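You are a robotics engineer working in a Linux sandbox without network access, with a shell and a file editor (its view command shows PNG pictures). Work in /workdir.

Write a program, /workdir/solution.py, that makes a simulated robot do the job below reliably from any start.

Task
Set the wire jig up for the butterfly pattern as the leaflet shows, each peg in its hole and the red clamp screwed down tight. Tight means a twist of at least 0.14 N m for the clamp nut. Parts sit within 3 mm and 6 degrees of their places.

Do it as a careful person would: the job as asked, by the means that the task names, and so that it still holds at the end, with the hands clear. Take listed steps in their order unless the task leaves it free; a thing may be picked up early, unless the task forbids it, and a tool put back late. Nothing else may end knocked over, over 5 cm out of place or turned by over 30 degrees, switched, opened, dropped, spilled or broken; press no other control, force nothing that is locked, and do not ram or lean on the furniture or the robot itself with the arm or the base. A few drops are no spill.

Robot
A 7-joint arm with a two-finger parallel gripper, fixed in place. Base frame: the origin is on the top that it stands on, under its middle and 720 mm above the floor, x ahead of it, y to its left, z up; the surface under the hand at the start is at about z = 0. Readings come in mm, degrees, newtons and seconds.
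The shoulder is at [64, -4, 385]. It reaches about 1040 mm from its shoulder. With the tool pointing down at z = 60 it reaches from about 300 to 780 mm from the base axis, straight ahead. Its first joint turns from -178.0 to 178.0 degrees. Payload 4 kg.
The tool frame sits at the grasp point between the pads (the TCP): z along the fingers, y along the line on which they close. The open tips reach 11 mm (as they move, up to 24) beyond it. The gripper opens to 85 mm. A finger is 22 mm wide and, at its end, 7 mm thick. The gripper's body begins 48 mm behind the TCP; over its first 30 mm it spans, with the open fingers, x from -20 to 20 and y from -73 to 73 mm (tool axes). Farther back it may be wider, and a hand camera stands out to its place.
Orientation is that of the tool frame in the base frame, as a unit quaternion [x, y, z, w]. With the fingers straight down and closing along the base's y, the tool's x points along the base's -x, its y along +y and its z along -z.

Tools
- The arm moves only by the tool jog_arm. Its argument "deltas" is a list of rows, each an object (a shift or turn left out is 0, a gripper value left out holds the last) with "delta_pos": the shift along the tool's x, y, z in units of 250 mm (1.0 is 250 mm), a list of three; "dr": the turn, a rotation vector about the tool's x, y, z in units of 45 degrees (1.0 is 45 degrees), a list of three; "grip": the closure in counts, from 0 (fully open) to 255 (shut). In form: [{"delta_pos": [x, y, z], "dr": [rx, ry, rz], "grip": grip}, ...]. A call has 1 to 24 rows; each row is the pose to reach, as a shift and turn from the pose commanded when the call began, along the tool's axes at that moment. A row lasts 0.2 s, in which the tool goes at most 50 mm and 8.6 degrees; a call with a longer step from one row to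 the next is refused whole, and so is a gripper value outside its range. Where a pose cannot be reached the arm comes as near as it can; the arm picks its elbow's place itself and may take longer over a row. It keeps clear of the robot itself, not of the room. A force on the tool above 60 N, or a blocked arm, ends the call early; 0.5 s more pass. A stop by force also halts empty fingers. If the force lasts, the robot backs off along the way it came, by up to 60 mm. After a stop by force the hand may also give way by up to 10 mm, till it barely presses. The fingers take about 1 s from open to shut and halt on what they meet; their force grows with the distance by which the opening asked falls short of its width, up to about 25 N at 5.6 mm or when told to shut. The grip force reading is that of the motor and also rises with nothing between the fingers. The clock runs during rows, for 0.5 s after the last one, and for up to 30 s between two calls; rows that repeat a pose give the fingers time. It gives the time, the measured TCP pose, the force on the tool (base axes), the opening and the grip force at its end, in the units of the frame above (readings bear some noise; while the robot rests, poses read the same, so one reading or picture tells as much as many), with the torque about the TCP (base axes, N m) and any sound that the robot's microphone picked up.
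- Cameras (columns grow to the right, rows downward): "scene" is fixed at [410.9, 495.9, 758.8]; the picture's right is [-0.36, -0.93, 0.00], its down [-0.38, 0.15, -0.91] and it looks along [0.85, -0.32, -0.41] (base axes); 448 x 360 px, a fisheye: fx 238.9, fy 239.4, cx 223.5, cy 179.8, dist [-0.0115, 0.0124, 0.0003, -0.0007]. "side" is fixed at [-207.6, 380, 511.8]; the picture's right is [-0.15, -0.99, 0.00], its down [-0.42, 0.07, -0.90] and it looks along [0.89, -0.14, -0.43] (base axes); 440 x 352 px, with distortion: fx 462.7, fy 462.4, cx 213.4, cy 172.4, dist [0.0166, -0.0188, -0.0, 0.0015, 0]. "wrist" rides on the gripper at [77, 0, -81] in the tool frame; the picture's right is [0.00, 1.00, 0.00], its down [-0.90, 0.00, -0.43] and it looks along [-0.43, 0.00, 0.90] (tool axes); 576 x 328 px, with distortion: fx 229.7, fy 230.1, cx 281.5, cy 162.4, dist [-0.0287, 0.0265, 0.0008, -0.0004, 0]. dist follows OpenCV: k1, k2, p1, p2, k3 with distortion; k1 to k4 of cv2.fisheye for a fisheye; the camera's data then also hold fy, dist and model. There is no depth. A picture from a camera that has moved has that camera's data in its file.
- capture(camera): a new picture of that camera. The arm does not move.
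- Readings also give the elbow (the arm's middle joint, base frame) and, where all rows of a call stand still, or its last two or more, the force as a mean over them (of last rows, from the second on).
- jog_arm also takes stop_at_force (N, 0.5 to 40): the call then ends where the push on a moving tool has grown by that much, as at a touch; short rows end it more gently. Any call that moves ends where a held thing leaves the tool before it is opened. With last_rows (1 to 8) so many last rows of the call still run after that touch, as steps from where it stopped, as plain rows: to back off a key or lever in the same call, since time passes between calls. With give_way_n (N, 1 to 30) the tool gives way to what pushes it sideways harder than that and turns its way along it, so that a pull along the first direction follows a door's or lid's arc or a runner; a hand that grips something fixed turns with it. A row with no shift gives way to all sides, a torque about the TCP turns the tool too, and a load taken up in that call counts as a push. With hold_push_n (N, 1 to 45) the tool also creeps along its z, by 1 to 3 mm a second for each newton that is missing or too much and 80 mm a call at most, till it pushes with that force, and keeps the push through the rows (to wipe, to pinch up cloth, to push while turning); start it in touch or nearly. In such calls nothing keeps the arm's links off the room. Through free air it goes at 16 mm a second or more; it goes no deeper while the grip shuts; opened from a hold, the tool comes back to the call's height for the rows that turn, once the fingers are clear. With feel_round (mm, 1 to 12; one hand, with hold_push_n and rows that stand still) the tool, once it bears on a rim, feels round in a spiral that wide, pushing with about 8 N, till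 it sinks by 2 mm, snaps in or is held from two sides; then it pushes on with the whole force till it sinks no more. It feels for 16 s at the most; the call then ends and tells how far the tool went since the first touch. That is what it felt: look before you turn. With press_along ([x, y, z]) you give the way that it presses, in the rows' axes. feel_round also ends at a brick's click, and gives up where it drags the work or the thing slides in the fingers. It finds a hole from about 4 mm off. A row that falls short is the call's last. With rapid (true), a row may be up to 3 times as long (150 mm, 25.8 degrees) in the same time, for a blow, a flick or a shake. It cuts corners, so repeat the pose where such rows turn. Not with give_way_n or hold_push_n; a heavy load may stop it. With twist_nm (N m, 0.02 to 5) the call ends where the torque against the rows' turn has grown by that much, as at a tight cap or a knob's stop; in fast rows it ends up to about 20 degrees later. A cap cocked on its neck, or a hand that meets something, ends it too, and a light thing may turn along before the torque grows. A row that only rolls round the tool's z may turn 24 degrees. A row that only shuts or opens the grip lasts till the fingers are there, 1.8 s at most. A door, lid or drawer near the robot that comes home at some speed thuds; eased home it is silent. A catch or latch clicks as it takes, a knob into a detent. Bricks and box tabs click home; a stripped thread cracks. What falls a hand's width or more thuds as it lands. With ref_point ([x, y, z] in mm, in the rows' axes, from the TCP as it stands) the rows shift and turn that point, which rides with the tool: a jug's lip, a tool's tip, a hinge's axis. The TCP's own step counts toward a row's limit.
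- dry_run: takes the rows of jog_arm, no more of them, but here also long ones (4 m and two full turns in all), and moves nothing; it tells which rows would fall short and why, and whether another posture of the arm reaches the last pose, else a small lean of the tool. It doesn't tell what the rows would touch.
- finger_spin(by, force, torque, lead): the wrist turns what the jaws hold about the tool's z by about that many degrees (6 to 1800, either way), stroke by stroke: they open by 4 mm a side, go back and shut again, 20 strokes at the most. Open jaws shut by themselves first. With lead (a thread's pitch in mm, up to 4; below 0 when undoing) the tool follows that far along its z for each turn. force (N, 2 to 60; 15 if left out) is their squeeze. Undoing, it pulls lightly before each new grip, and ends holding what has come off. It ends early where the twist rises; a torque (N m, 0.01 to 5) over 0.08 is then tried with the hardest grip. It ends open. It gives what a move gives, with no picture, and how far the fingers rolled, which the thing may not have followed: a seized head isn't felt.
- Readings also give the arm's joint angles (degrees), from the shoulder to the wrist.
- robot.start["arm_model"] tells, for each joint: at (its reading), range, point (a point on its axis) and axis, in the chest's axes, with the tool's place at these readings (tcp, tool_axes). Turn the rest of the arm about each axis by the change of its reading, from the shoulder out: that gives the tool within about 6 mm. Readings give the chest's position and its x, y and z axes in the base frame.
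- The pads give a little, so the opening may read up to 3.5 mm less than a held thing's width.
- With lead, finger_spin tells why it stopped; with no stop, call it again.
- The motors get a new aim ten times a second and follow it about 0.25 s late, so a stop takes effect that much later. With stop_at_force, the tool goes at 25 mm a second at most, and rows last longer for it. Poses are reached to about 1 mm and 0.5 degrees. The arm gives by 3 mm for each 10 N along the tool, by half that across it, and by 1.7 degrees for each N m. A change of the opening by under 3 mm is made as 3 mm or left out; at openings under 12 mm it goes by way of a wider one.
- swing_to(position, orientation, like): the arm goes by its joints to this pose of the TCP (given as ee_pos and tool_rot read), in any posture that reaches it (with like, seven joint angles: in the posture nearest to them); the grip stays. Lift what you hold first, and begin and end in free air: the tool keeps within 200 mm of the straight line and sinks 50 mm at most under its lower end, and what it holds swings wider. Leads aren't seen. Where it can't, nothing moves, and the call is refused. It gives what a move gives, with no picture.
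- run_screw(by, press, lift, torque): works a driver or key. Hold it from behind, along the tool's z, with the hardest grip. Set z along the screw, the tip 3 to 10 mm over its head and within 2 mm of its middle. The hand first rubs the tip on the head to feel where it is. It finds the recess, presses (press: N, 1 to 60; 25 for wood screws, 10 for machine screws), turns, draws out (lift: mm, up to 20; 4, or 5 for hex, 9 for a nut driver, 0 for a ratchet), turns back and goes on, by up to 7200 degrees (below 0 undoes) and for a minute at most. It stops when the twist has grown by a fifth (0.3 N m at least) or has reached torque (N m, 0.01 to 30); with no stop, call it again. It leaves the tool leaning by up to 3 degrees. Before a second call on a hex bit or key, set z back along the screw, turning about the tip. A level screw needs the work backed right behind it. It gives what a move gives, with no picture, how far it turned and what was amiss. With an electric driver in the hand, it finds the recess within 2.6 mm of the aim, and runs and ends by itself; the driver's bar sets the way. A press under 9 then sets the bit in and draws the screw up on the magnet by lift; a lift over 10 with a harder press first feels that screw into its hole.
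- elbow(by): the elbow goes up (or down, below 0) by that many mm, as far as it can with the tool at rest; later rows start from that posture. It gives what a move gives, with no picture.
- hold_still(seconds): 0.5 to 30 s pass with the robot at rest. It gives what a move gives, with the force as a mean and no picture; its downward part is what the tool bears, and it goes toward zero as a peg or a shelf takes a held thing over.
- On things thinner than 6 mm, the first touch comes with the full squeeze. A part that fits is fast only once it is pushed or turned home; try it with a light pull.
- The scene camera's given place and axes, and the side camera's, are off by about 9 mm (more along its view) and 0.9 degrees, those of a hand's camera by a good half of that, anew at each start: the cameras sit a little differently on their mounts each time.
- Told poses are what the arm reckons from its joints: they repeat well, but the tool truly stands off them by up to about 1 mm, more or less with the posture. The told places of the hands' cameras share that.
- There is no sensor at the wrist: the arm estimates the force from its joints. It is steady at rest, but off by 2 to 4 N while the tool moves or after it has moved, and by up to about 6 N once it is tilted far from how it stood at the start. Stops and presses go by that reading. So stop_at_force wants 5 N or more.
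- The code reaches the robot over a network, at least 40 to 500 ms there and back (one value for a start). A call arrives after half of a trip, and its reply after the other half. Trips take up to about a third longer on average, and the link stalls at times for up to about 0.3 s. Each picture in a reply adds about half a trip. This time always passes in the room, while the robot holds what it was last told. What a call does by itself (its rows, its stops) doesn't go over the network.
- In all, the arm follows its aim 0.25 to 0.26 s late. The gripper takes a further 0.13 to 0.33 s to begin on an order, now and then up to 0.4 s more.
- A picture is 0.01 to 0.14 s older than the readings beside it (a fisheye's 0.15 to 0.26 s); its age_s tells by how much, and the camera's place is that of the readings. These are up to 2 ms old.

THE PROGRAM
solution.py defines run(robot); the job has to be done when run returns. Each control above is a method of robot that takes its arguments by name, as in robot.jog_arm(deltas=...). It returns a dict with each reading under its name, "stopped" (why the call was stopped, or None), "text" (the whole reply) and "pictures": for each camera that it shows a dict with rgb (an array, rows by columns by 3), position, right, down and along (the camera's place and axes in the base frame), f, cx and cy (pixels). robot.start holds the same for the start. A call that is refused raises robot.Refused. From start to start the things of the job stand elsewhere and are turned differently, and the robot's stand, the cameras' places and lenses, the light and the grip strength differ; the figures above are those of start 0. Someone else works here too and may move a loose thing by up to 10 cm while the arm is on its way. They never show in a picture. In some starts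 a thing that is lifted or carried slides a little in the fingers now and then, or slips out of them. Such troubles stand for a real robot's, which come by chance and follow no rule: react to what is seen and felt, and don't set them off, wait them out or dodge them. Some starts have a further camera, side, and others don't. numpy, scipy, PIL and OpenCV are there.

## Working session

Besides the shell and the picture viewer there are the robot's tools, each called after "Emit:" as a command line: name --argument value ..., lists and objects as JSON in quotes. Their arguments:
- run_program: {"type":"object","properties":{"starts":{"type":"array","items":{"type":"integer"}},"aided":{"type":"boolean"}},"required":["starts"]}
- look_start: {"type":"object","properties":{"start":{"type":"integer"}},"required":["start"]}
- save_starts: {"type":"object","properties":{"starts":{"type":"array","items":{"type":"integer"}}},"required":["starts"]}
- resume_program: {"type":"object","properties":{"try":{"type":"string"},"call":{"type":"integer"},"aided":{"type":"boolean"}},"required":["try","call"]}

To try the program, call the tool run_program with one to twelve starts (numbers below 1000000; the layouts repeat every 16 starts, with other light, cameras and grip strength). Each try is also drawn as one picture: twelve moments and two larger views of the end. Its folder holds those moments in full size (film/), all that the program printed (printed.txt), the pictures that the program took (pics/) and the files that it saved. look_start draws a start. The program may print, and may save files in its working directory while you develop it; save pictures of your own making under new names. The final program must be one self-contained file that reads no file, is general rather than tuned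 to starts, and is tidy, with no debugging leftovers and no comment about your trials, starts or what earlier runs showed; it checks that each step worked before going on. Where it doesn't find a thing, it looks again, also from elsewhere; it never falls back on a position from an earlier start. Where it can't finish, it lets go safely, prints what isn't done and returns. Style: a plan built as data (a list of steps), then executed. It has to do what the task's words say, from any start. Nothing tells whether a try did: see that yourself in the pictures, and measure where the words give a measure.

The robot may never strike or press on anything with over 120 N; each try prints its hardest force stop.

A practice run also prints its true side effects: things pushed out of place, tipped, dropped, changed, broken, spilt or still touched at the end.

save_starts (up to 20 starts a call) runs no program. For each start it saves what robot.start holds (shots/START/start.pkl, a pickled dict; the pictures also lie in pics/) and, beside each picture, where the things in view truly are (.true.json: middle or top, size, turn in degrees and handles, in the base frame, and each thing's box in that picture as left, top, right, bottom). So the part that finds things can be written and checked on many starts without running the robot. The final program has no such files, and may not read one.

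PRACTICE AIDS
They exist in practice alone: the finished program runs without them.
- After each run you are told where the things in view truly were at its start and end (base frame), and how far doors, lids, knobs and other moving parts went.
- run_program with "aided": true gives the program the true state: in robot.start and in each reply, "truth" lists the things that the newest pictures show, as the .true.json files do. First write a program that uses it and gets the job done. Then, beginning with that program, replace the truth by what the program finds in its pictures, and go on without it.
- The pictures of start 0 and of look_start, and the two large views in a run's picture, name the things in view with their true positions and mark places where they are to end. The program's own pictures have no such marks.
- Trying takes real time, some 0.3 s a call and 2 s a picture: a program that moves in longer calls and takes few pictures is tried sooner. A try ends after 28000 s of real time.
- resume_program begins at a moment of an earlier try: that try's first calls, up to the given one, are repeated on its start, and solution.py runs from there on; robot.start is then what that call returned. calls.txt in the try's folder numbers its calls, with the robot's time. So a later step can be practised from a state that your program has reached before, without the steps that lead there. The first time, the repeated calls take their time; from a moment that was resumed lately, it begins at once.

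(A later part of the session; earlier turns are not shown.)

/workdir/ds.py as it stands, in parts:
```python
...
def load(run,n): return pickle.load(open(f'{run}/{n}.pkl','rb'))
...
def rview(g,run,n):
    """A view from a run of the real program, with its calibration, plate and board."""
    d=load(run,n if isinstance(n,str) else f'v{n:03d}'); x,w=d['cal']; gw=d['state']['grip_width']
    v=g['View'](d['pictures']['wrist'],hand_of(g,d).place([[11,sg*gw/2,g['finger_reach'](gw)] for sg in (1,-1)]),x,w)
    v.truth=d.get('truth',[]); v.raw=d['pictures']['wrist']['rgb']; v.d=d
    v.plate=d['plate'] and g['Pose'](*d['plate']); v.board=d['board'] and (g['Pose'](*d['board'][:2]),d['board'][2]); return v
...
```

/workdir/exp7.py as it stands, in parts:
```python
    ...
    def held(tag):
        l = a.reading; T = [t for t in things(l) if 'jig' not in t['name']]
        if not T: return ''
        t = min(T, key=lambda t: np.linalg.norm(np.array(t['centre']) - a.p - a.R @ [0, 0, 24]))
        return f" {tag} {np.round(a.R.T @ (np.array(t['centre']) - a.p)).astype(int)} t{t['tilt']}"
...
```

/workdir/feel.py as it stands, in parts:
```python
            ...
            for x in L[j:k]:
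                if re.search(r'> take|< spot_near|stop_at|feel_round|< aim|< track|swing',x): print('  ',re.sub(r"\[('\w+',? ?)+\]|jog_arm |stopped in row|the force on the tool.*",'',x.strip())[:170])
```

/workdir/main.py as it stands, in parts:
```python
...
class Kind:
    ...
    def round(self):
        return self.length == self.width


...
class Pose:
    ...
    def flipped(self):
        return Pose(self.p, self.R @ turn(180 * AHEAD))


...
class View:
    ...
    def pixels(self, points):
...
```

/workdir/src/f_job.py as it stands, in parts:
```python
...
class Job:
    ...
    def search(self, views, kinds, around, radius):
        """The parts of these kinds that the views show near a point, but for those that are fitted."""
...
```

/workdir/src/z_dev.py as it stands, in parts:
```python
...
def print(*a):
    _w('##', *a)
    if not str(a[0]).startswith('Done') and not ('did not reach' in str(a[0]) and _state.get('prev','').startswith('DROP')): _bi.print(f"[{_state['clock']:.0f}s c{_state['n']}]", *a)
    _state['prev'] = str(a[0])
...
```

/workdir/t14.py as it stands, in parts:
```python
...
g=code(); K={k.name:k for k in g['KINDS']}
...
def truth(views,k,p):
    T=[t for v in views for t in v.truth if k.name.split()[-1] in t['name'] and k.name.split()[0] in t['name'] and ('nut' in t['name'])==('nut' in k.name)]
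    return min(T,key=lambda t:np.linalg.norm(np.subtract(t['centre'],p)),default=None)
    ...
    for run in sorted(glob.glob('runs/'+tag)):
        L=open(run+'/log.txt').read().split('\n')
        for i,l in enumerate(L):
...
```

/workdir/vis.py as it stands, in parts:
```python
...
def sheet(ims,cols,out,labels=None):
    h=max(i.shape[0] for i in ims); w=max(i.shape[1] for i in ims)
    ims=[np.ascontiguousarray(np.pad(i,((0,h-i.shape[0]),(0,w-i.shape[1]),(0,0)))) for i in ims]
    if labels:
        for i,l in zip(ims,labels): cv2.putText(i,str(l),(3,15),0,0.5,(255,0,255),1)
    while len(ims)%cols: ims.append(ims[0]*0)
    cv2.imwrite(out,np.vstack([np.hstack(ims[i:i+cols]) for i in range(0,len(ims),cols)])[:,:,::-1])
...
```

View /workdir/view/v.png

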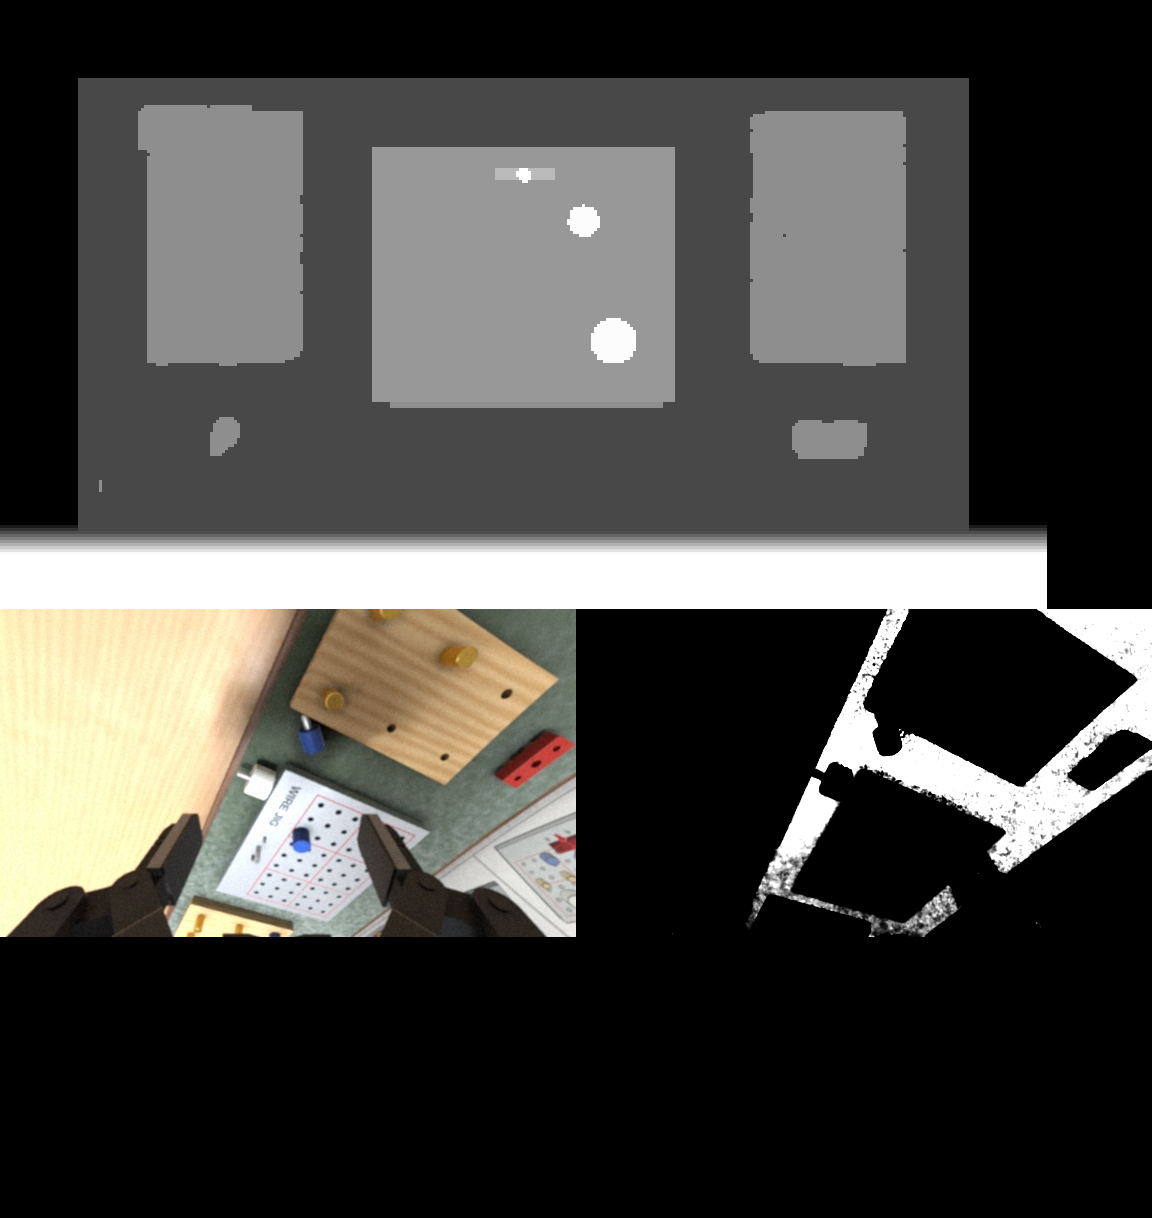

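```bash
cd /workdir && cat > t16.py <<'E'
# one line per take of a stray part, with the truth
from t14 import *
for tag in sys.argv[1:]:
  for run in sorted(glob.glob('runs/'+tag)):
    L=open(run+'/log.txt').read().split('\n'); print(run); views=None; vs=sorted(int(f[-7:-4]) for f in glob.glob(run+'/v*.pkl'))
    for i,l in enumerate(L):
        if re.search('## (DROP|FLIP|STUCK|No way|The .* does not)',l): print('   ',l.strip()[3:60])
        m=re.search(r'> take t\d+ c(\d+)  <(.*?) (\[.*?\]) ax(\[.*?\]) s(\S+)> G\(P(\[.*?\])h(\S+) lean(\S+) span(\S+) open(\S+) held(\[.*?\]) c(\d+)',l)
        if not m: continue
        c=int(m[1]); k=K[m[2]]; p=np.array(eval(m[3])); ax=np.array(eval(m[4]))
        j=next(n for n in range(i,len(L)) if '< take' in L[n]); ok=L[j].split()[-1]
        if ax[2]>.99 and ok=='True' and int(m[12])<25: continue
        d=load(run,f'v{max(v for v in vs if v<=c):03d}'); o=np.array([*d['plate'][0][:2],0])
        class V: truth=d['truth']
        mid=p-ax*k.shank/2; t=truth([V],k,mid)
        low=[x.split()[-1] for x in L[i:j] if '< lower' in x]; sp=[x.split()[-1][:-1] for x in L[i:j] if '< spot_near' in x]; w=re.findall(r' w(\S+) g(\S+)',''.join(L[i:j]))[-1:]
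        print(f"  c{c} {k.name[:7]} {np.round(p-o).astype(int).tolist()} ax{ax.round(1).tolist()} s{m[5]} err",t and (mid-t['centre']).round().astype(int).tolist(),'tilt',t and t['tilt'],f"| h{float(m[7]):.0f} l{m[8]} sp{m[9]} o{m[10]} x{eval(m[11])[0]:.0f} c{m[12]} |",*sp,*low,*w[0],ok[0])
E
python3 t16.py 020_start16 020_start19
```

```text
runs/020_start16
    DROP large peg at [ 60. -30.]
    FLIP large peg
  c83 large p [184, -65, 38] ax[-1.0, 0.0, -0.0] s0.72 err [12, -1, 0] tilt 90 | h-91 l10 sp32 o44 x9 c66 | s0.85 6.74 44.8 0.4 F
  c95 large p [184, -66, 38] ax[1.0, -0.0, 0.0] s0.73 err [0, 0, 0] tilt 90 | h88 l15 sp32 o39 x-9 c139 | s0.83 -0.25 32.0 23.6 T
  c111 large p [121, 111, 38] ax[0.0, -1.0, 0.0] s0.68 err [-1, -1, 0] tilt 90 | h91 l0 sp28 o40 x-6 c14 | s0.61 0.25 27.6 24.1 T
  c127 large p [121, 112, 38] ax[0.0, -1.0, 0.0] s0.70 err [-1, 0, 0] tilt 90 | h91 l0 sp28 o40 x-6 c14 | s0.60 0.25 28.0 24.4 T
  c143 large p [121, 111, 38] ax[-0.0, -1.0, 0.0] s0.69 err [-1, 0, 0] tilt 90 | h88 l35 sp28 o40 x2 c84 | 3.99 40.0 0.1 F
  c154 large p [121, 112, 38] ax[-0.0, -1.0, 0.0] s0.68 err [-1, 0, 0] tilt 90 | h90 l0 sp28 o40 x-6 c14 | s0.63 -0.15 27.6 23.1 T
  c170 large p [122, 111, 38] ax[0.0, -1.0, 0.0] s0.69 err [0, -1, 0] tilt 90 | h91 l0 sp28 o40 x-6 c14 | s0.61 4.35 41.2 0.3 F
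  c181 large p [122, 111, 38] ax[0.0, -1.0, 0.0] s0.71 err [0, -1, 0] tilt 90 | h90 l0 sp28 o40 x0 c14 | s0.60 3.15 40.8 0.5 F
  c193 large p [122, 111, 38] ax[0.0, -1.0, 0.0] s0.72 err [-1, -1, 0] tilt 90 | h90 l-5 sp28 o40 x-9 c23 | s0.62 3.51 41.2 0.2 F
  c205 large p [123, 111, 38] ax[0.0, -1.0, 0.0] s0.70 err [0, -1, 0] tilt 90 | h-89 l0 sp28 o35 x0 c31 | s0.72 0.45 27.6 23.8 T
    STUCK the large peg could not be fitted
    DROP medium peg at [-112.  -15.]
  c264 medium  [-135, -33, 34] ax[-0.2, -1.0, -0.0] s0.65 err [-1, 0, 0] tilt 90 | h-14 l-10 sp32 o44 x-9 c56 | s0.75 -0.36 32.0 24.1 T
  c280 medium  [121, 111, 60] ax[0.0, 0.0, 1.0] s0.44 err [0, -7, -6] tilt 90 | h30 l0 sp18 o32 x0 c1 | s0.45 -0.53 0.0 19.2 F
  c298 medium  [177, 192, 10] ax[0.0, -0.0, -1.0] s0.74 err [0, -1, 0] tilt 180 | h-30 l60 sp18 o32 x-5 c51 | -0.72 17.6 23.9 T
  c313 medium  [1, 118, 34] ax[0.0, -1.0, 0.0] s0.67 err [-1, 0, 0] tilt 90 | h90 l0 sp18 o30 x-6 c13 | s0.65 -0.33 17.6 23.7 T
    No way to grip the medium peg where it lies.
  c364 medium  [120, 111, 61] ax[0.2, 0.2, 1.0] s0.46 err [-6, 1, -6] tilt 90 | h48 l0 sp18 o30 x-9 c8 | s0.41 0.47 0.0 17.2 F
  c376 medium  [116, 122, 34] ax[0.1, 1.0, -0.0] s0.70 err [0, 0, 0] tilt 90 | h85 l0 sp18 o30 x-6 c13 | s0.72 -0.23 17.6 23.8 T
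  c393 medium  [1, 118, 34] ax[0.0, -1.0, 0.0] s0.67 err [0, 0, 0] tilt 90 | h91 l30 sp18 o30 x1 c34 | 0.37 17.6 23.6 T
    DROP small peg at [227.  39.]
  c425 small p [211, 16, 44] ax[-0.3, -1.0, -0.0] s0.63 err [-1, -1, 0] tilt 90 | h73 l50 sp12 o24 x-4 c60 | -0.22 12.0 23.8 T
    DROP small peg at [-93.  23.]
  c530 small p [-145, 35, 30] ax[-0.0, 1.0, -0.0] s0.42 err [-2, 0, 0] tilt 90 | h3 l-20 sp32 o44 x-4 c192 | s0.38 4.32 44.4 0.0 F
  c541 small p [-144, 35, 30] ax[-0.1, 1.0, -0.0] s0.54 err [0, 0, 0] tilt 90 | h6 l-20 sp32 o44 x2 c230 | s0.41 6.12 44.4 0.1 F
  c552 small p [-144, 35, 30] ax[-0.1, 1.0, -0.0] s0.52 err [0, 0, 0] tilt 90 | h6 l-20 sp32 o44 x-4 c252 | s0.38 44.0 0.0 F
  c562 small p [-143, 35, 30] ax[-0.1, 1.0, -0.0] s0.52 err [0, 0, 0] tilt 90 | h6 l-20 sp32 o44 x8 c287 | s0.46 10.12 44.8 0.2 F
  c573 small p [-143, 35, 30] ax[-0.1, 1.0, -0.0] s0.55 err [0, 0, 0] tilt 90 | h4 l-20 sp32 o44 x2 c291 | s0.45 8.22 44.8 0.5 F
  c584 small p [-143, 35, 30] ax[-0.1, 1.0, -0.0] s0.54 err [0, 0, 0] tilt 90 | h7 l-20 sp32 o44 x-4 c312 | s0.36 44.4 0.1 F
  c594 small p [-143, 35, 30] ax[-0.1, 1.0, -0.0] s0.54 err [0, 0, 0] tilt 90 | h4 l-20 sp32 o44 x8 c347 | s0.45 9.82 44.4 0.7 F
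  c605 small p [-143, 35, 30] ax[-0.1, 1.0, -0.0] s0.54 err [0, 0, 0] tilt 90 | h6 l-20 sp32 o44 x2 c350 | s0.42 6.92 44.4 0.1 F
  c616 small p [-144, 35, 30] ax[-0.1, 1.0, -0.0] s0.52 err [0, 0, 0] tilt 90 | h6 l-20 sp32 o44 x-4 c372 | s0.41 4.42 44.4 0.0 F
    STUCK the small peg could not be fitted
runs/020_start19
    DROP large peg at [134. -23.]
    DROP large peg at [-208.  -18.]
    FLIP large peg
  c81 large p [-189, 2, 53] ax[-0.9, -0.5, -0.0] s0.59 err [11, 7, 1] tilt 90 | h118 l-10 sp32 o44 x-0 c62 | s0.75 -0.18 30.8 24.6 T
  c97 large p [122, 110, 41] ax[0.6, -0.4, 0.7] s0.75 err [0, 1, 1] tilt 47 | h144 l5 sp28 o40 x6 c24 | s0.78 0.08 27.5 25.2 T
    DROP medium peg at [171.  39.]
  c146 medium  [122, 45, 36] ax[1.0, 0.0, -0.2] s0.69 err [0, 1, 1] tilt 102 | h2 l0 sp18 o30 x-6 c8 | s0.70 -0.65 17.5 25.0 T
  c162 medium  [119, 113, 34] ax[-0.7, 0.7, -0.0] s0.73 err [0, 1, 1] tilt 90 | h-44 l35 sp18 o30 x2 c52 | 1.35 17.5 24.6 T
    DROP small peg at [228.  38.]
  c238 small p [222, 20, 45] ax[-0.6, -0.8, -0.0] s0.60 err [0, 1, 1] tilt 90 | h55 l40 sp12 o24 x-3 c55 | -0.14 12.0 25.3 T
    DROP small peg at [ 61. -10.]
  c270 small p [79, -9, 47] ax[-0.9, 0.4, -0.0] s0.62 err [0, 1, 1] tilt 90 | h-113 l-5 sp32 o44 x0 c68 | s0.58 0.51 32.0 25.0 T
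  c286 small p [118, 111, 31] ax[0.0, -1.0, 0.0] s0.56 err [0, 2, 1] tilt 90 | h90 l0 sp12 o24 x-6 c12 | s0.62 0.41 11.5 24.7 T
  c302 small p [119, 112, 31] ax[-0.7, 0.7, -0.0] s0.62 err [0, 1, 1] tilt 90 | h-45 l55 sp12 o24 x-5 c67 | -0.27 12.0 25.1 T
    DROP small peg at [-80.  10.]
  c391 small p [-48, 27, 47] ax[0.9, 0.5, 0.0] s0.58 err [0, 1, 1] tilt 90 | h119 l-5 sp32 o44 x6 c60 | s0.76 0.01 32.0 24.7 T
  c407 small p [118, 113, 31] ax[0.0, -1.0, 0.0] s0.57 err [-1, 1, 1] tilt 90 | h90 l0 sp12 o24 x-6 c12 | s0.60 -0.29 12.0 25.0 T
  c424 small p [119, 114, 31] ax[-0.7, 0.7, -0.0] s0.59 err [0, 2, 1] tilt 90 | h-45 l50 sp12 o24 x-4 c63 | -0.34 12.0 24.8 T
    DROP clamp nut at [ 3. 84.]
    STUCK the clamp nut could not be fitted
```

```bash
cd /workdir && python3 t16.py 020_start18 | awk '!/h[0-9]+ l-20/ || n++<2' | cut -c1-150 | head -60; python3 t16.py 020_start17 | head -14 | cut -c1-150
```

```text
runs/020_start18
    DROP large peg at [-57. -28.]
  c63 large p [-60, 9, 50] ax[0.0, -0.0, -1.0] s0.38 err [-1, 0, 0] tilt 180 | h30 l-40 sp28 o42 x3 c28 | -0.16 27.6 19.8 T
    FLIP large peg
  c79 large p [120, 114, 38] ax[-0.7, 0.7, -0.0] s0.75 err [8, -8, 0] tilt 90 | h-46 l45 sp28 o35 x4 c57 | 1.21 27.6 19.8 T
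    DROP medium peg at [171.  39.]
  c125 medium  [180, 24, 47] ax[0.6, -0.8, 0.0] s0.66 err [0, 0, 0] tilt 90 | h124 l35 sp18 o30 x-0 c44 | -0.30 17.9 19.4 T
    DROP medium peg at [-56.  50.]
  c171 medium  [-24, 66, 49] ax[0.8, 0.5, 0.0] s0.70 err [0, 0, 0] tilt 90 | h32 l0 sp18 o30 x-6 c4 | s0.68 -0.11 17.7 19.7 T
  c189 medium  [120, 112, 33] ax[-0.7, 0.7, -0.0] s0.73 err [-1, 0, 0] tilt 90 | h-45 l35 sp18 o30 x-0 c40 | 4.80 29.9 0.0 F
  c200 medium  [121, 111, 33] ax[-0.7, 0.7, -0.0] s0.73 err [-1, 0, 0] tilt 90 | h-46 l50 sp18 o30 x-2 c57 | 4.09 30.4 0.1 F
  c210 medium  [120, 111, 33] ax[-0.7, 0.7, -0.0] s0.74 err [-1, 0, 0] tilt 90 | h-45 l35 sp18 o30 x5 c58 | 1.40 17.7 19.9 T
    DROP small peg at [179.  68.]
  c246 small p [170, 78, 44] ax[-0.7, 0.7, -0.0] s0.53 err [-1, 1, 0] tilt 90 | h-44 l5 sp12 o24 x-6 c18 | s0.58 -0.71 12.0 19.4 T
  c262 small p [120, 111, 30] ax[-0.7, 0.7, -0.0] s0.61 err [-1, 0, 0] tilt 90 | h-45 l50 sp12 o24 x-4 c123 | 0.70 12.0 20.4 T
    DROP small peg at [40. 10.]
  c293 small p [59, 17, 46] ax[0.9, 0.4, 0.0] s0.64 err [0, 0, 0] tilt 90 | h26 l0 sp12 o24 x6 c4 | s0.65 0.06 12.0 19.7 T
  c309 small p [121, 113, 30] ax[0.7, -0.7, 0.0] s0.60 err [0, 0, 0] tilt 90 | h136 l35 sp12 o24 x-2 c82 | -0.31 12.0 19.6 T
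    DROP small peg at [-129.   57.]
  c359 small p [-138, 75, 30] ax[-0.5, 0.9, -0.0] s0.62 err [-1, 1, 0] tilt 90 | h28 l-15 sp32 o39 x4 c339 | s0.64 9.26 39.6 0.1 F
  c370 small p [-138, 75, 30] ax[-0.5, 0.9, -0.0] s0.63 err [-1, 1, 0] tilt 90 | h30 l-10 sp32 o44 x7 c360 | s0.66 10.66 43.7 0.2 F
  c381 small p [-138, 75, 30] ax[-0.5, 0.9, -0.0] s0.64 err [-1, 1, 0] tilt 90 | h29 l-20 sp32 o44 x-4 c247 | s0.56 5.84 44.4 0.1 F
  c392 small p [-137, 75, 30] ax[-0.5, 0.9, -0.0] s0.62 err [-1, 1, 0] tilt 90 | h29 l-35 sp32 o39 x4 c253 | 4.86 40.0 0.2 F
  c402 small p [-138, 75, 30] ax[-0.5, 0.9, -0.0] s0.62 err [-1, 1, 0] tilt 90 | h29 l-5 sp32 o44 x9 c385 | s0.74 10.95 44.9 0.0 F
  c413 small p [-138, 75, 30] ax[-0.5, 0.9, -0.0] s0.62 err [-1, 1, 0] tilt 90 | h-59 l-20 sp12 o24 x-4 c364 | s0.43 8.44 24.8 0.0 F
  c424 small p [-138, 75, 30] ax[-0.5, 0.9, -0.0] s0.61 err [-1, 1, 0] tilt 90 | h119 l-10 sp12 o24 x-5 c390 | s0.63 11.91 24.8 0.3 F
  c435 small p [-138, 75, 30] ax[-0.5, 0.9, -0.0] s0.62 err [-1, 0, 0] tilt 90 | h120 l-10 sp12 o24 x1 c391 | s0.65 12.01 24.4 0.4 F
  c446 small p [-138, 75, 30] ax[-0.5, 0.9, -0.0] s0.62 err [-1, 1, 0] tilt 90 | h119 l-10 sp12 o24 x7 c391 | s0.65 12.01 25.3 0.3 F
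    STUCK the small peg could not be fitted
  c457 small p [-138, 75, 30] ax[-0.5, 0.9, -0.0] s0.61 err [-1, 1, 0] tilt 90 | h30 l-20 sp32 o44 x2 c285 | s0.59 7.44 43.9 0.1 F
  c468 small p [-137, 75, 30] ax[-0.5, 0.9, -0.0] s0.61 err [-1, 1, 0] tilt 90 | h-59 l10 sp12 o24 x-7 c395 | s0.59 12.01 24.8 0.2 F
  c479 small p [-138, 75, 30] ax[-0.5, 0.8, -0.0] s0.62 err [-1, 1, 0] tilt 90 | h-58 l10 sp12 o24 x-1 c395 | s0.58 12.11 24.8 0.1 F
  c490 small p [-138, 75, 30] ax[-0.5, 0.9, -0.0] s0.61 err [-1, 1, 0] tilt 90 | h-60 l10 sp12 o24 x5 c395 | s0.62 12.21 24.8 0.1 F
  c536 small p [-138, 75, 30] ax[-0.5, 0.9, -0.0] s0.62 err [-1, 1, 0] tilt 90 | h29 l-35 sp32 o44 x4 c380 | 4.46 43.9 0.0 F
    No way to grip the small peg where it lies.
    No way to grip the small peg where it lies.
    No way to grip the small peg where it lies.
    DROP small peg at [-78.  11.]
  c624 small p [-81, 30, 46] ax[-0.3, 1.0, -0.0] s0.58 err [0, 1, 0] tilt 90 | h109 l0 sp12 o24 x-6 c15 | s0.67 -0.54 11.5 20.2 T
  c640 small p [120, 112, 30] ax[0.7, -0.7, 0.0] s0.59 err [-1, 1, 0] tilt 90 | h136 l35 sp12 o24 x-2 c62 | -0.01 12.0 20.2 T
    DROP clamp nut at [ 4. 83.]
  c702 clamp n [25, 22, 46] ax[0.0, 0.0, 1.0] s0.65 err [-1, 1, 0] tilt 0 | h-75 l-40 sp22 o36 x6 c235 | 6.34 36.3 0.4 F
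  c712 clamp n [25, 22, 46] ax[0.0, 0.0, 1.0] s0.61 err [0, 1, 0] tilt 0 | h-60 l-26 sp22 o36 x3 c247 | s0.43 8.14 36.1 0.1 F
  c723 clamp n [25, 22, 46] ax[0.0, 0.0, 1.0] s0.61 err [0, 1, 0] tilt 0 | h-60 l-40 sp22 o36 x6 c232 | 3.44 36.3 0.0 F
  c734 clamp n [25, 21, 46] ax[0.0, 0.0, 1.0] s0.61 err [0, 0, 0] tilt 0 | h120 l26 sp22 o36 x-3 c248 | s0.67 7.24 36.8 0.1 F
  c746 clamp n [25, 22, 46] ax[0.0, 0.0, 1.0] s0.61 err [0, 1, 0] tilt 0 | h-75 l-40 sp22 o36 x6 c295 | 6.74 36.8 0.0 F
  c756 clamp n [25, 21, 46] ax[0.0, 0.0, 1.0] s0.61 err [0, 1, 0] tilt 0 | h-60 l-26 sp22 o36 x3 c307 | s0.41 7.44 36.3 0.0 F
  c768 clamp n [25, 21, 46] ax[0.0, 0.0, 1.0] s0.61 err [-1, 1, 0] tilt 0 | h-60 l-40 sp22 o36 x6 c292 | 3.74 36.1 0.0 F
  c778 clamp n [25, 21, 46] ax[0.0, 0.0, 1.0] s0.61 err [0, 1, 0] tilt 0 | h120 l26 sp22 o36 x-3 c308 | s0.67 6.84 36.3 0.0 F
  c790 clamp n [25, 21, 46] ax[0.0, 0.0, 1.0] s0.62 err [0, 1, 0] tilt 0 | h-75 l-26 sp22 o36 x3 c321 | s0.51 9.44 36.3 0.2 F
    STUCK the clamp nut could not be fitted
runs/020_start17
    DROP large peg at [ 60. -30.]
    DROP large peg at [-131.  -24.]
    FLIP large peg
  c80 large p [-118, -23, 40] ax[-0.1, -1.0, -0.2] s0.50 err [1, 6, -3] tilt 154 | h83 l-15 sp28 o40 x-6 c292 | s0.43 9.82 40.5 0.5 F
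  c91 large p [-116, -24, 39] ax[0.4, -0.1, -0.9] s0.73 err [0, 0, 1] tilt 155 | h-18 l-40 sp28 o40 x2 c99 | 2.68 27.5 9.1 F
  c105 large p [-136, -3, 38] ax[1.0, 0.1, 0.0] s0.56 err [1, 1, -2] tilt 98 | h4 l-30 sp28 o40 x-0 c29 | 0.05 27.5 25.6 T
  c120 large p [120, 117, 38] ax[0.0, -1.0, 0.0] s0.67 err [0, 0, 0] tilt 90 | h91 l35 sp28 o40 x2 c38 | 3.81 40.8 0.0 F
  c132 large p [119, 117, 38] ax[0.0, -1.0, 0.0] s0.69 err [0, 0, 0] tilt 90 | h91 l35 sp28 o40 x2 c98 | 3.91 40.5 0.3 F
  c142 large p [119, 116, 38] ax[0.0, -1.0, 0.0] s0.69 err [0, 0, 0] tilt 90 | h90 l0 sp28 o40 x-6 c13 | s0.67 0.37 28.1 26.2 T
  c158 large p [120, 112, 38] ax[0.0, -1.0, 0.0] s0.66 err [0, 0, 0] tilt 90 | h92 l0 sp28 o40 x-6 c14 | s0.70 0.47 27.5 26.1 T
  c174 large p [121, 112, 38] ax[0.0, -1.0, 0.0] s0.69 err [0, 0, 0] tilt 90 | h91 l0 sp28 o40 x-6 c14 | s0.65 0.67 27.5 26.1 T
  c190 large p [120, 112, 38] ax[0.0, -1.0, 0.0] s0.69 err [0, 0, 0] tilt 90 | h90 l35 sp28 o40 x2 c84 | 4.11 40.0 0.0 F
    STUCK the large peg could not be fitted
```

```bash
cd /workdir && cat > t17.py <<'E'
from t14 import *; from vis import sheet; import cv2
ims=[];labels=[]
for tag in sys.argv[1:]:
  for run in sorted(glob.glob('runs/'+tag)):
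    vs=sorted(int(f[-7:-4]) for f in glob.glob(run+'/v*.pkl')); seen={}
    for n in vs:
        d=load(run,f'v{n:03d}')
        for t in d['truth']:
            if 'peg' in t['name'] and t['tilt']>170 and d['state']['grip_width']>80:
                key=(t['name'],)+tuple(np.round(np.array(t['centre'])/8)); v=rview(g,run,n); k=K[t['name']]
                p=np.array(t['centre'])-[0,0,6]; c=v.pixels(p)
                if np.linalg.norm(c-[281,140])>70 or seen.get(key,0)>=3: continue
                seen[key]=seen.get(key,0)+1
                f=g['spot_near']([v],k,g['Pose'](p,np.eye(3)),2); s=g['shank_likeness']([v],k,f.pose.flipped())
                im=cv2.getRectSubPix(v.raw,(66,66),(float(c[0]),float(c[1]))); ims.append(cv2.resize(im,None,fx=3,fy=3,interpolation=cv2.INTER_CUBIC)); labels.append(f'{run[-2:]}:{n} {f.score:.2f} {s:.2f}')
sheet(ims,6,'view/v.png',labels)
E
python3 t17.py '020*'
```

```text
(no output)
```

View /workdir/view/v.png

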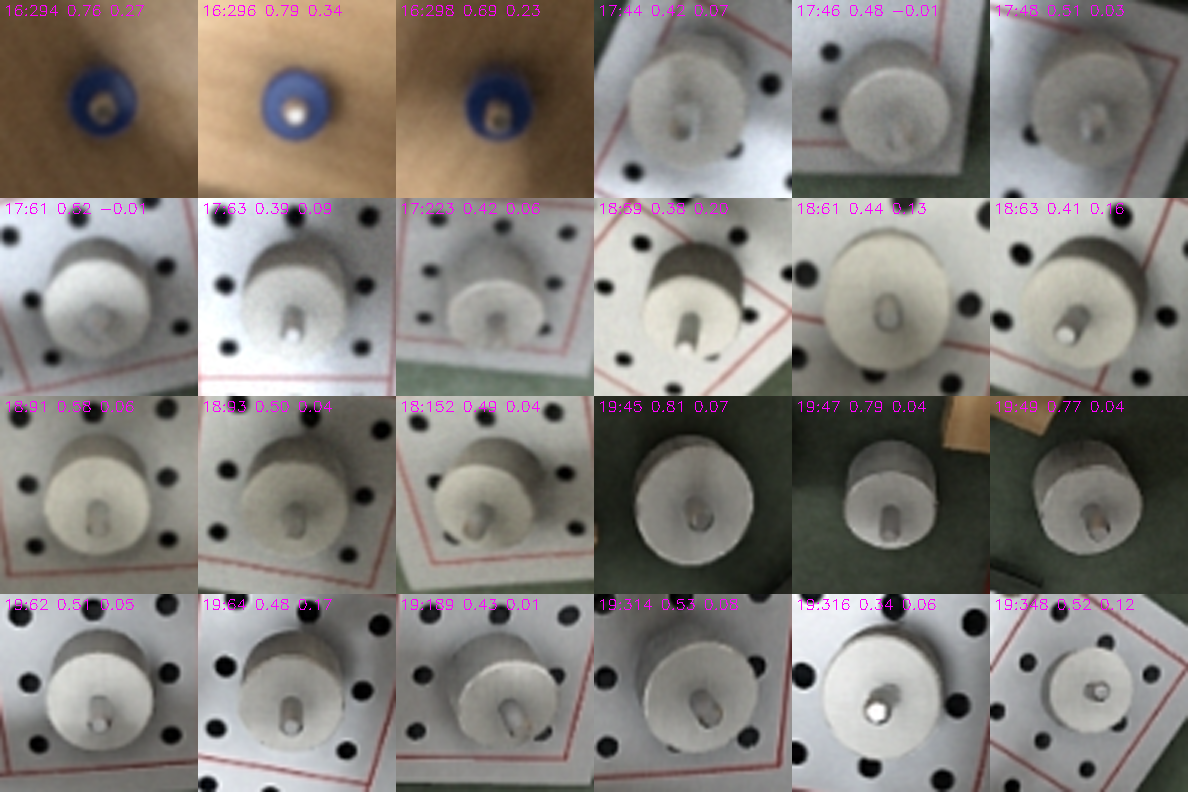

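```bash
cd /workdir && ls && wc -l src/*.py && cat build.sh && cat src/a_head.py src/b_arm.py
```

```text
base.py
build.sh
cal.pkl
drift.py
ds.py
ed.py
exp1.py
exp2.py
exp3.py
exp4.py
exp5.py
exp6.py
exp7.py
exp8.py
feel.py
lg.py
main.py
old
pics
runs
shots
solution.py
src
start0
t1.py
t10.py
t11.py
t12.py
t13.py
t14.py
t15.py
t16.py
t17.py
t2.py
t3.py
t4.py
t5.py
t6.py
t7.py
t8.py
t9.py
view
vis.py
x1.py
x2.py
x3.py
  144 src/a_head.py
  148 src/b_arm.py
  240 src/c_view.py
  196 src/d_parts.py
  184 src/e_plan.py
  464 src/f_job.py
   59 src/z_dev.py
 1435 total
#!/bin/bash
cd /workdir
cat src/a_head.py src/b_arm.py src/c_view.py src/d_parts.py src/e_plan.py src/f_job.py > main.py
if [ "$1" = final ]; then cp main.py solution.py; else cat main.py $1 src/z_dev.py > solution.py; fi
python3 -c "import ast;ast.parse(open('solution.py').read())"
"""Sets the wire jig up for the butterfly pattern: twelve pegs, the red clamp, and its nut screwed down tight.

The hand camera is calibrated on the plate's grid of holes. Each part is found by fitting its outline to pictures, taken
under a force guard, aimed at its place from a fresh picture of the plate, and checked in place before the next one.
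A part that slips away is searched for, and turned upright if it lies on its side.

Lengths are in mm, angles in degrees. The plate's frame lies in the middle of the grid, on the plate's top, with y
toward the stud.
"""
from dataclasses import dataclass
from functools import cached_property
from itertools import product

import cv2
import numpy as np
from scipy.optimize import least_squares
from scipy.spatial import cKDTree
from scipy.spatial.transform import Rotation


# ---------------------------------------------------------------------------------------------- the kit and the plan

@dataclass(frozen=True)
class Kind:
    """A kind of part. Its frame lies in the middle of its body, with z up as it is fitted."""
    name: str
    paint: str
    length: float
    width: float
    height: float
    engaged: float          # a part that stops less than this above its seat has entered
    shank: float = 0.0
    bores: tuple = ()       # (place along x, radius)

    @property
    def round(self):
        return self.length == self.width


@dataclass(frozen=True)
class Step:
    action: str
    kind: Kind
    seat: tuple             # where the part's middle is to be, in the plate's frame

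    def __str__(self):
        return f'{self.action} the {self.kind.name} at {self.seat[:2]}'


LARGE = Kind('large peg', 'white', 28, 28, 20, engaged=8, shank=12)
MEDIUM = Kind('medium peg', 'blue', 18, 18, 20, engaged=8, shank=12)
SMALL = Kind('small peg', 'brass', 12, 12, 20, engaged=8, shank=12)
CLAMP = Kind('clamp', 'red', 48, 18, 10, engaged=3.5, bores=((-16, 2.65), (0, 3.75), (16, 2.65)))
NUT = Kind('clamp nut', 'brass', 22, 22, 12, engaged=2.5, bores=((0, 3.3),))
KINDS = (LARGE, MEDIUM, SMALL, CLAMP, NUT)
SHANK_RADIUS = 2.75

GRID, PITCH = (9, 6), 20.0
PLATE_MIDDLE, PLATE_HALF = (0, 14), (100, 84)
STUD, STUD_TOP, THREAD = (0, 81), 21.0, 1.0
RACK, REST, FELT, TABLE = -2.0, -12.0, -16.0, -40.0     # heights of what a part may lie on, from the plate's top
TIGHT, SNUG = 0.165, 0.22                               # N m: the twist that must be felt, and that of the last pull

PLAN = [
    *(Step('fit', LARGE, (x, y, 10)) for x, y in [(60, -30), (-60, -30)]),
    *(Step('fit', MEDIUM, (x, y, 10)) for x, y in [(40, 50), (0, 30), (0, -10), (-40, 50)]),
    *(Step('fit', SMALL, (x, y, 10)) for x, y in [(80, 10), (40, 10), (20, -50), (-20, -50), (-40, 10), (-80, 10)]),
    Step('fit', CLAMP, (*STUD, 5)),
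    Step('fit', NUT, (*STUD, 22)),
    Step('tighten', NUT, (*STUD, 16)),
]


class Stuck(Exception):
    """The job cannot go on."""


# ---------------------------------------------------------------------------------------------------------- geometry

AHEAD, LEFT, UP = np.eye(3)


def unit(v):
    return v / max(np.linalg.norm(v), 1e-9)


def turn(vector):
    return Rotation.from_rotvec(vector, degrees=True).as_matrix()


def turn_of(matrix):
    return Rotation.from_matrix(matrix).as_rotvec(degrees=True)


def heading(v):
    return np.degrees(np.arctan2(v[1], v[0]))


def wrapped(angle, period=360):
    return (angle + period / 2) % period - period / 2


def apart(a, b):
    """The level distance between points."""
    return np.linalg.norm(np.subtract(a, b)[..., :2], axis=-1)


def flat_grid(half_x, half_y, spacing):
    """Points on a level grid about the origin, as an array (columns, rows, 3)."""
    x, y = (spacing * np.arange(-int(half / spacing), int(half / spacing) + 1) for half in (half_x, half_y))
    return np.stack(np.broadcast_arrays(x[:, None], y, 0.0), axis=-1)


class Pose:
    """A frame: its origin p and its axes R (columns)."""

    def __init__(self, p, R):
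        self.p, self.R = np.asarray(p, float), R

    def place(self, local):
        return np.asarray(local, float) @ self.R.T + self.p

    def local(self, points):
        return (np.asarray(points, float) - self.p) @ self.R

    def times(self, other):
        return Pose(self.place(other.p), self.R @ other.R)

    def inverse(self):
        return Pose(-self.p @ self.R, self.R.T)

    def changed(self, change):
        return Pose(self.place(change[:3]), self.R @ turn(change[3:]))

    def raised(self, by):
        return Pose(self.p + by * UP, self.R)

    def levelled(self, height):
        return Pose([*self.p[:2], height], turn(heading(self.R[:, 0]) * UP))

    def flipped(self):
        return Pose(self.p, self.R @ turn(180 * AHEAD))


# ----------------------------------------------------------------------------------------------------------- the arm

FINGER_HALF = 11.0


def hand_axes(facing, lean=0.0):
    """The hand pointing down with its camera toward `facing`; a positive lean swings the fingers that way, too."""
    (sf, sl), (cf, cl) = np.sin(np.radians([facing, lean])), np.cos(np.radians([facing, lean]))
    return np.array([[cf * cl, sf, cf * sl], [sf * cl, -cf, sf * sl], [sl, 0, -cl]])


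def finger_reach(opening):
    """How far the fingertips stand beyond the TCP; they swing on links."""
    return 24 - 57 + np.sqrt(57 ** 2 - (opening / 2 - 5) ** 2)


def grip_counts(opening):
    return int(np.interp(opening, [0, 8, 17.8, 28, 38.1, 52.1, 85], [255, 230, 200, 170, 140, 100, 0]))


def hand_points(opening):
    """Points on the fingers, the gripper's body, the camera and the wrist, in the tool frame."""
    tip, gap = finger_reach(opening), opening / 2
    slices = [(tip - back, (-half, half), (gap, gap + thick))
              for back, half, thick in ((0, 11, 7), (7, 11, 8), (14, 11, 11), (22, 11, 14), (32, 14, 22), (45, 20, 30))]
    slices += [(z, (-20, 20), (0, min(gap + 45, 73))) for z in (-36, -48, -63, -78)]
    slices += [(z, (-45, 45), (0, 40)) for z in (-95, -130, -200)]
    slices += [(z, (45, 95), (0, 40)) for z in (-70, -100)]
    return np.array([[x, side * y, z] for z, xs, ys in slices for side in (1, -1)
                     for x in np.linspace(*xs, 5) for y in np.linspace(*ys, 3 if ys[0] else 6)])


class Arm:
    """Moves the hand between poses in the base frame, and knows in which of them the arm is at ease."""

    def __init__(self, robot):
        self.robot = robot
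        model = robot.start['arm_model']
        joints = np.array(model['point']) + robot.start['chest position']
        self.shoulder = np.array([*joints[0, :2], joints[1, 2]])
        self.upper_arm = np.linalg.norm(joints[3] - joints[1])
        self.forearm = np.linalg.norm(joints[5] - joints[3])
        self.wrist = np.linalg.norm(np.subtract(model['tcp'], model['point'][5]))
        self.mounts = []
        self.adopt(robot.start)

    def adopt(self, reading):
        self.reading = reading
        self.pose = self.measured

    @property
    def measured(self):
        return Pose(self.reading['ee_pos'], Rotation.from_quat(self.reading['tool_rot']).as_matrix())

    @property
    def opening(self):
        return self.reading['grip_width']

    def bearing(self, point):
        return heading(point - self.shoulder)

    def at_ease(self, pose):
        """Whether the arm, elbow up, reaches the pose well inside its joints' ranges and with its wrist bent."""
        reach = pose.p - self.wrist * pose.R[:, 2] - self.shoulder
        span = np.linalg.norm(reach)
        if not 290 < span < self.upper_arm + self.forearm - 18:
            return False
        side = unit(np.array([reach[1], -reach[0], 0]))
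        corner = np.arccos((self.forearm ** 2 + span ** 2 - self.upper_arm ** 2) / (2 * self.forearm * span))
        forearm = (np.cos(corner) * reach - np.sin(corner) * np.cross(side, reach)) / span
        wrist = np.array([np.cross(forearm, side), -side, forearm]) @ pose.R
        swing, roll = heading(wrist[:, 2]), heading([wrist[2, 0], -wrist[2, 1]])
        return abs(swing) < 115 and abs(roll) < 135 and 20 < np.degrees(np.arccos(np.clip(wrist[2, 2], -1, 1))) < 100

    def stance(self, pose):
        """A pose as place, lean (a rotation vector) and twist of the camera away from straight outward."""
        fingers = pose.R[:, 2]
        lean = unit(np.cross(-UP, fingers)) * np.degrees(np.arccos(np.clip(-fingers[2], -1, 1)))
        return np.r_[pose.p, lean, wrapped(heading(turn(-lean) @ pose.R[:, 0]) - self.bearing(pose.p))]

    def path(self, start, end, stride=40):
        """Poses from start to end, one to a row, turning the way that keeps the last joint off its limits."""
        a, b = self.stance(start), self.stance(end)
        roll = self.reading['joint angles'][6]
        if abs(roll) > 120 and abs(a[6] - roll) > 180:
            a[6] += np.copysign(360, roll)
        if np.allclose(start.R, end.R):
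            b[6] = a[6] + wrapped(b[6] - a[6])
        count = max(1, int(np.ceil(np.linalg.norm(end.p - start.p) / stride)))
        while True:
            poses = [Pose(s[:3], turn(s[3:6]) @ hand_axes(s[6] + self.bearing(s[:3])))
                     for s in np.linspace(a, b, count + 1)]
            widest = max(np.linalg.norm(turn_of(u.R.T @ v.R)) for u, v in zip(poses, poses[1:]))
            if widest < 8:
                return poses[1:]
            count = int(count * widest / 8) + 1

    def move(self, *stops, opening=None, stride=40, settle=0, **options):
        """Goes through the poses. Gives the reason if the robot stopped short."""
        ends = [self.pose, *stops]
        poses = [pose for start, end in zip(ends, stops) for pose in self.path(start, end, stride)]
        poses += [ends[-1]] * settle
        grip = {} if opening is None else {'grip': grip_counts(opening)}
        for first in range(0, len(poses), 24):
            shifts = [self.pose.inverse().times(pose) for pose in poses[first:first + 24]]
            rows = [{'delta_pos': (s.p / 250).tolist(), 'dr': (turn_of(s.R) / 45).tolist(), **grip} for s in shifts]
            self.reading = self.robot.jog_arm(deltas=rows, **options)
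            self.pose = poses[first + len(rows) - 1]
            if self.reading['stopped'] or np.linalg.norm(self.measured.p - self.pose.p) > 4:
                self.adopt(self.reading)
                return self.reading['stopped'] or 'it fell short'
        return None

    def grip(self, opening):
        self.move(opening=opening, settle=1)

    def feel_for_hole(self, radius):
        """Presses down and feels round. Tells whether the held part ended up caught."""
        self.move(settle=3, hold_push_n=10, feel_round=radius, press_along=(-self.pose.R[2]).tolist())
        self.adopt(self.reading)
        caught = 'held from two sides' in (self.reading['stopped'] or '')
        if not self.reading['stopped']:
            self.regain_aim()
        return caught

    def regain_aim(self):
        """Makes the commanded pose the measured one again after the robot has steered by itself."""
        self.adopt(self.robot.swing_to(position=(self.measured.p + 0.5 * UP).tolist(),
                                       orientation=self.reading['tool_rot'], like=self.reading['joint angles']))

    def raise_elbow(self):
        if abs(self.reading['joint angles'][2]) > 28:
            self.adopt(self.robot.elbow(by=300))

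    def picture(self):
        """A picture at rest. Its camera's place is steadier than the readings, so the hand's pose is taken from it."""
        picture = self.robot.capture(camera='wrist')['pictures']['wrist']
        camera = told_camera(picture)
        self.mounts.append(self.measured.inverse().times(camera))
        self.pose = camera.times(self.mount.inverse())
        return picture

    @property
    def mount(self):
        return Pose(np.mean([mount.p for mount in self.mounts], axis=0),
                    Rotation.from_matrix([mount.R for mount in self.mounts]).mean().as_matrix())
```

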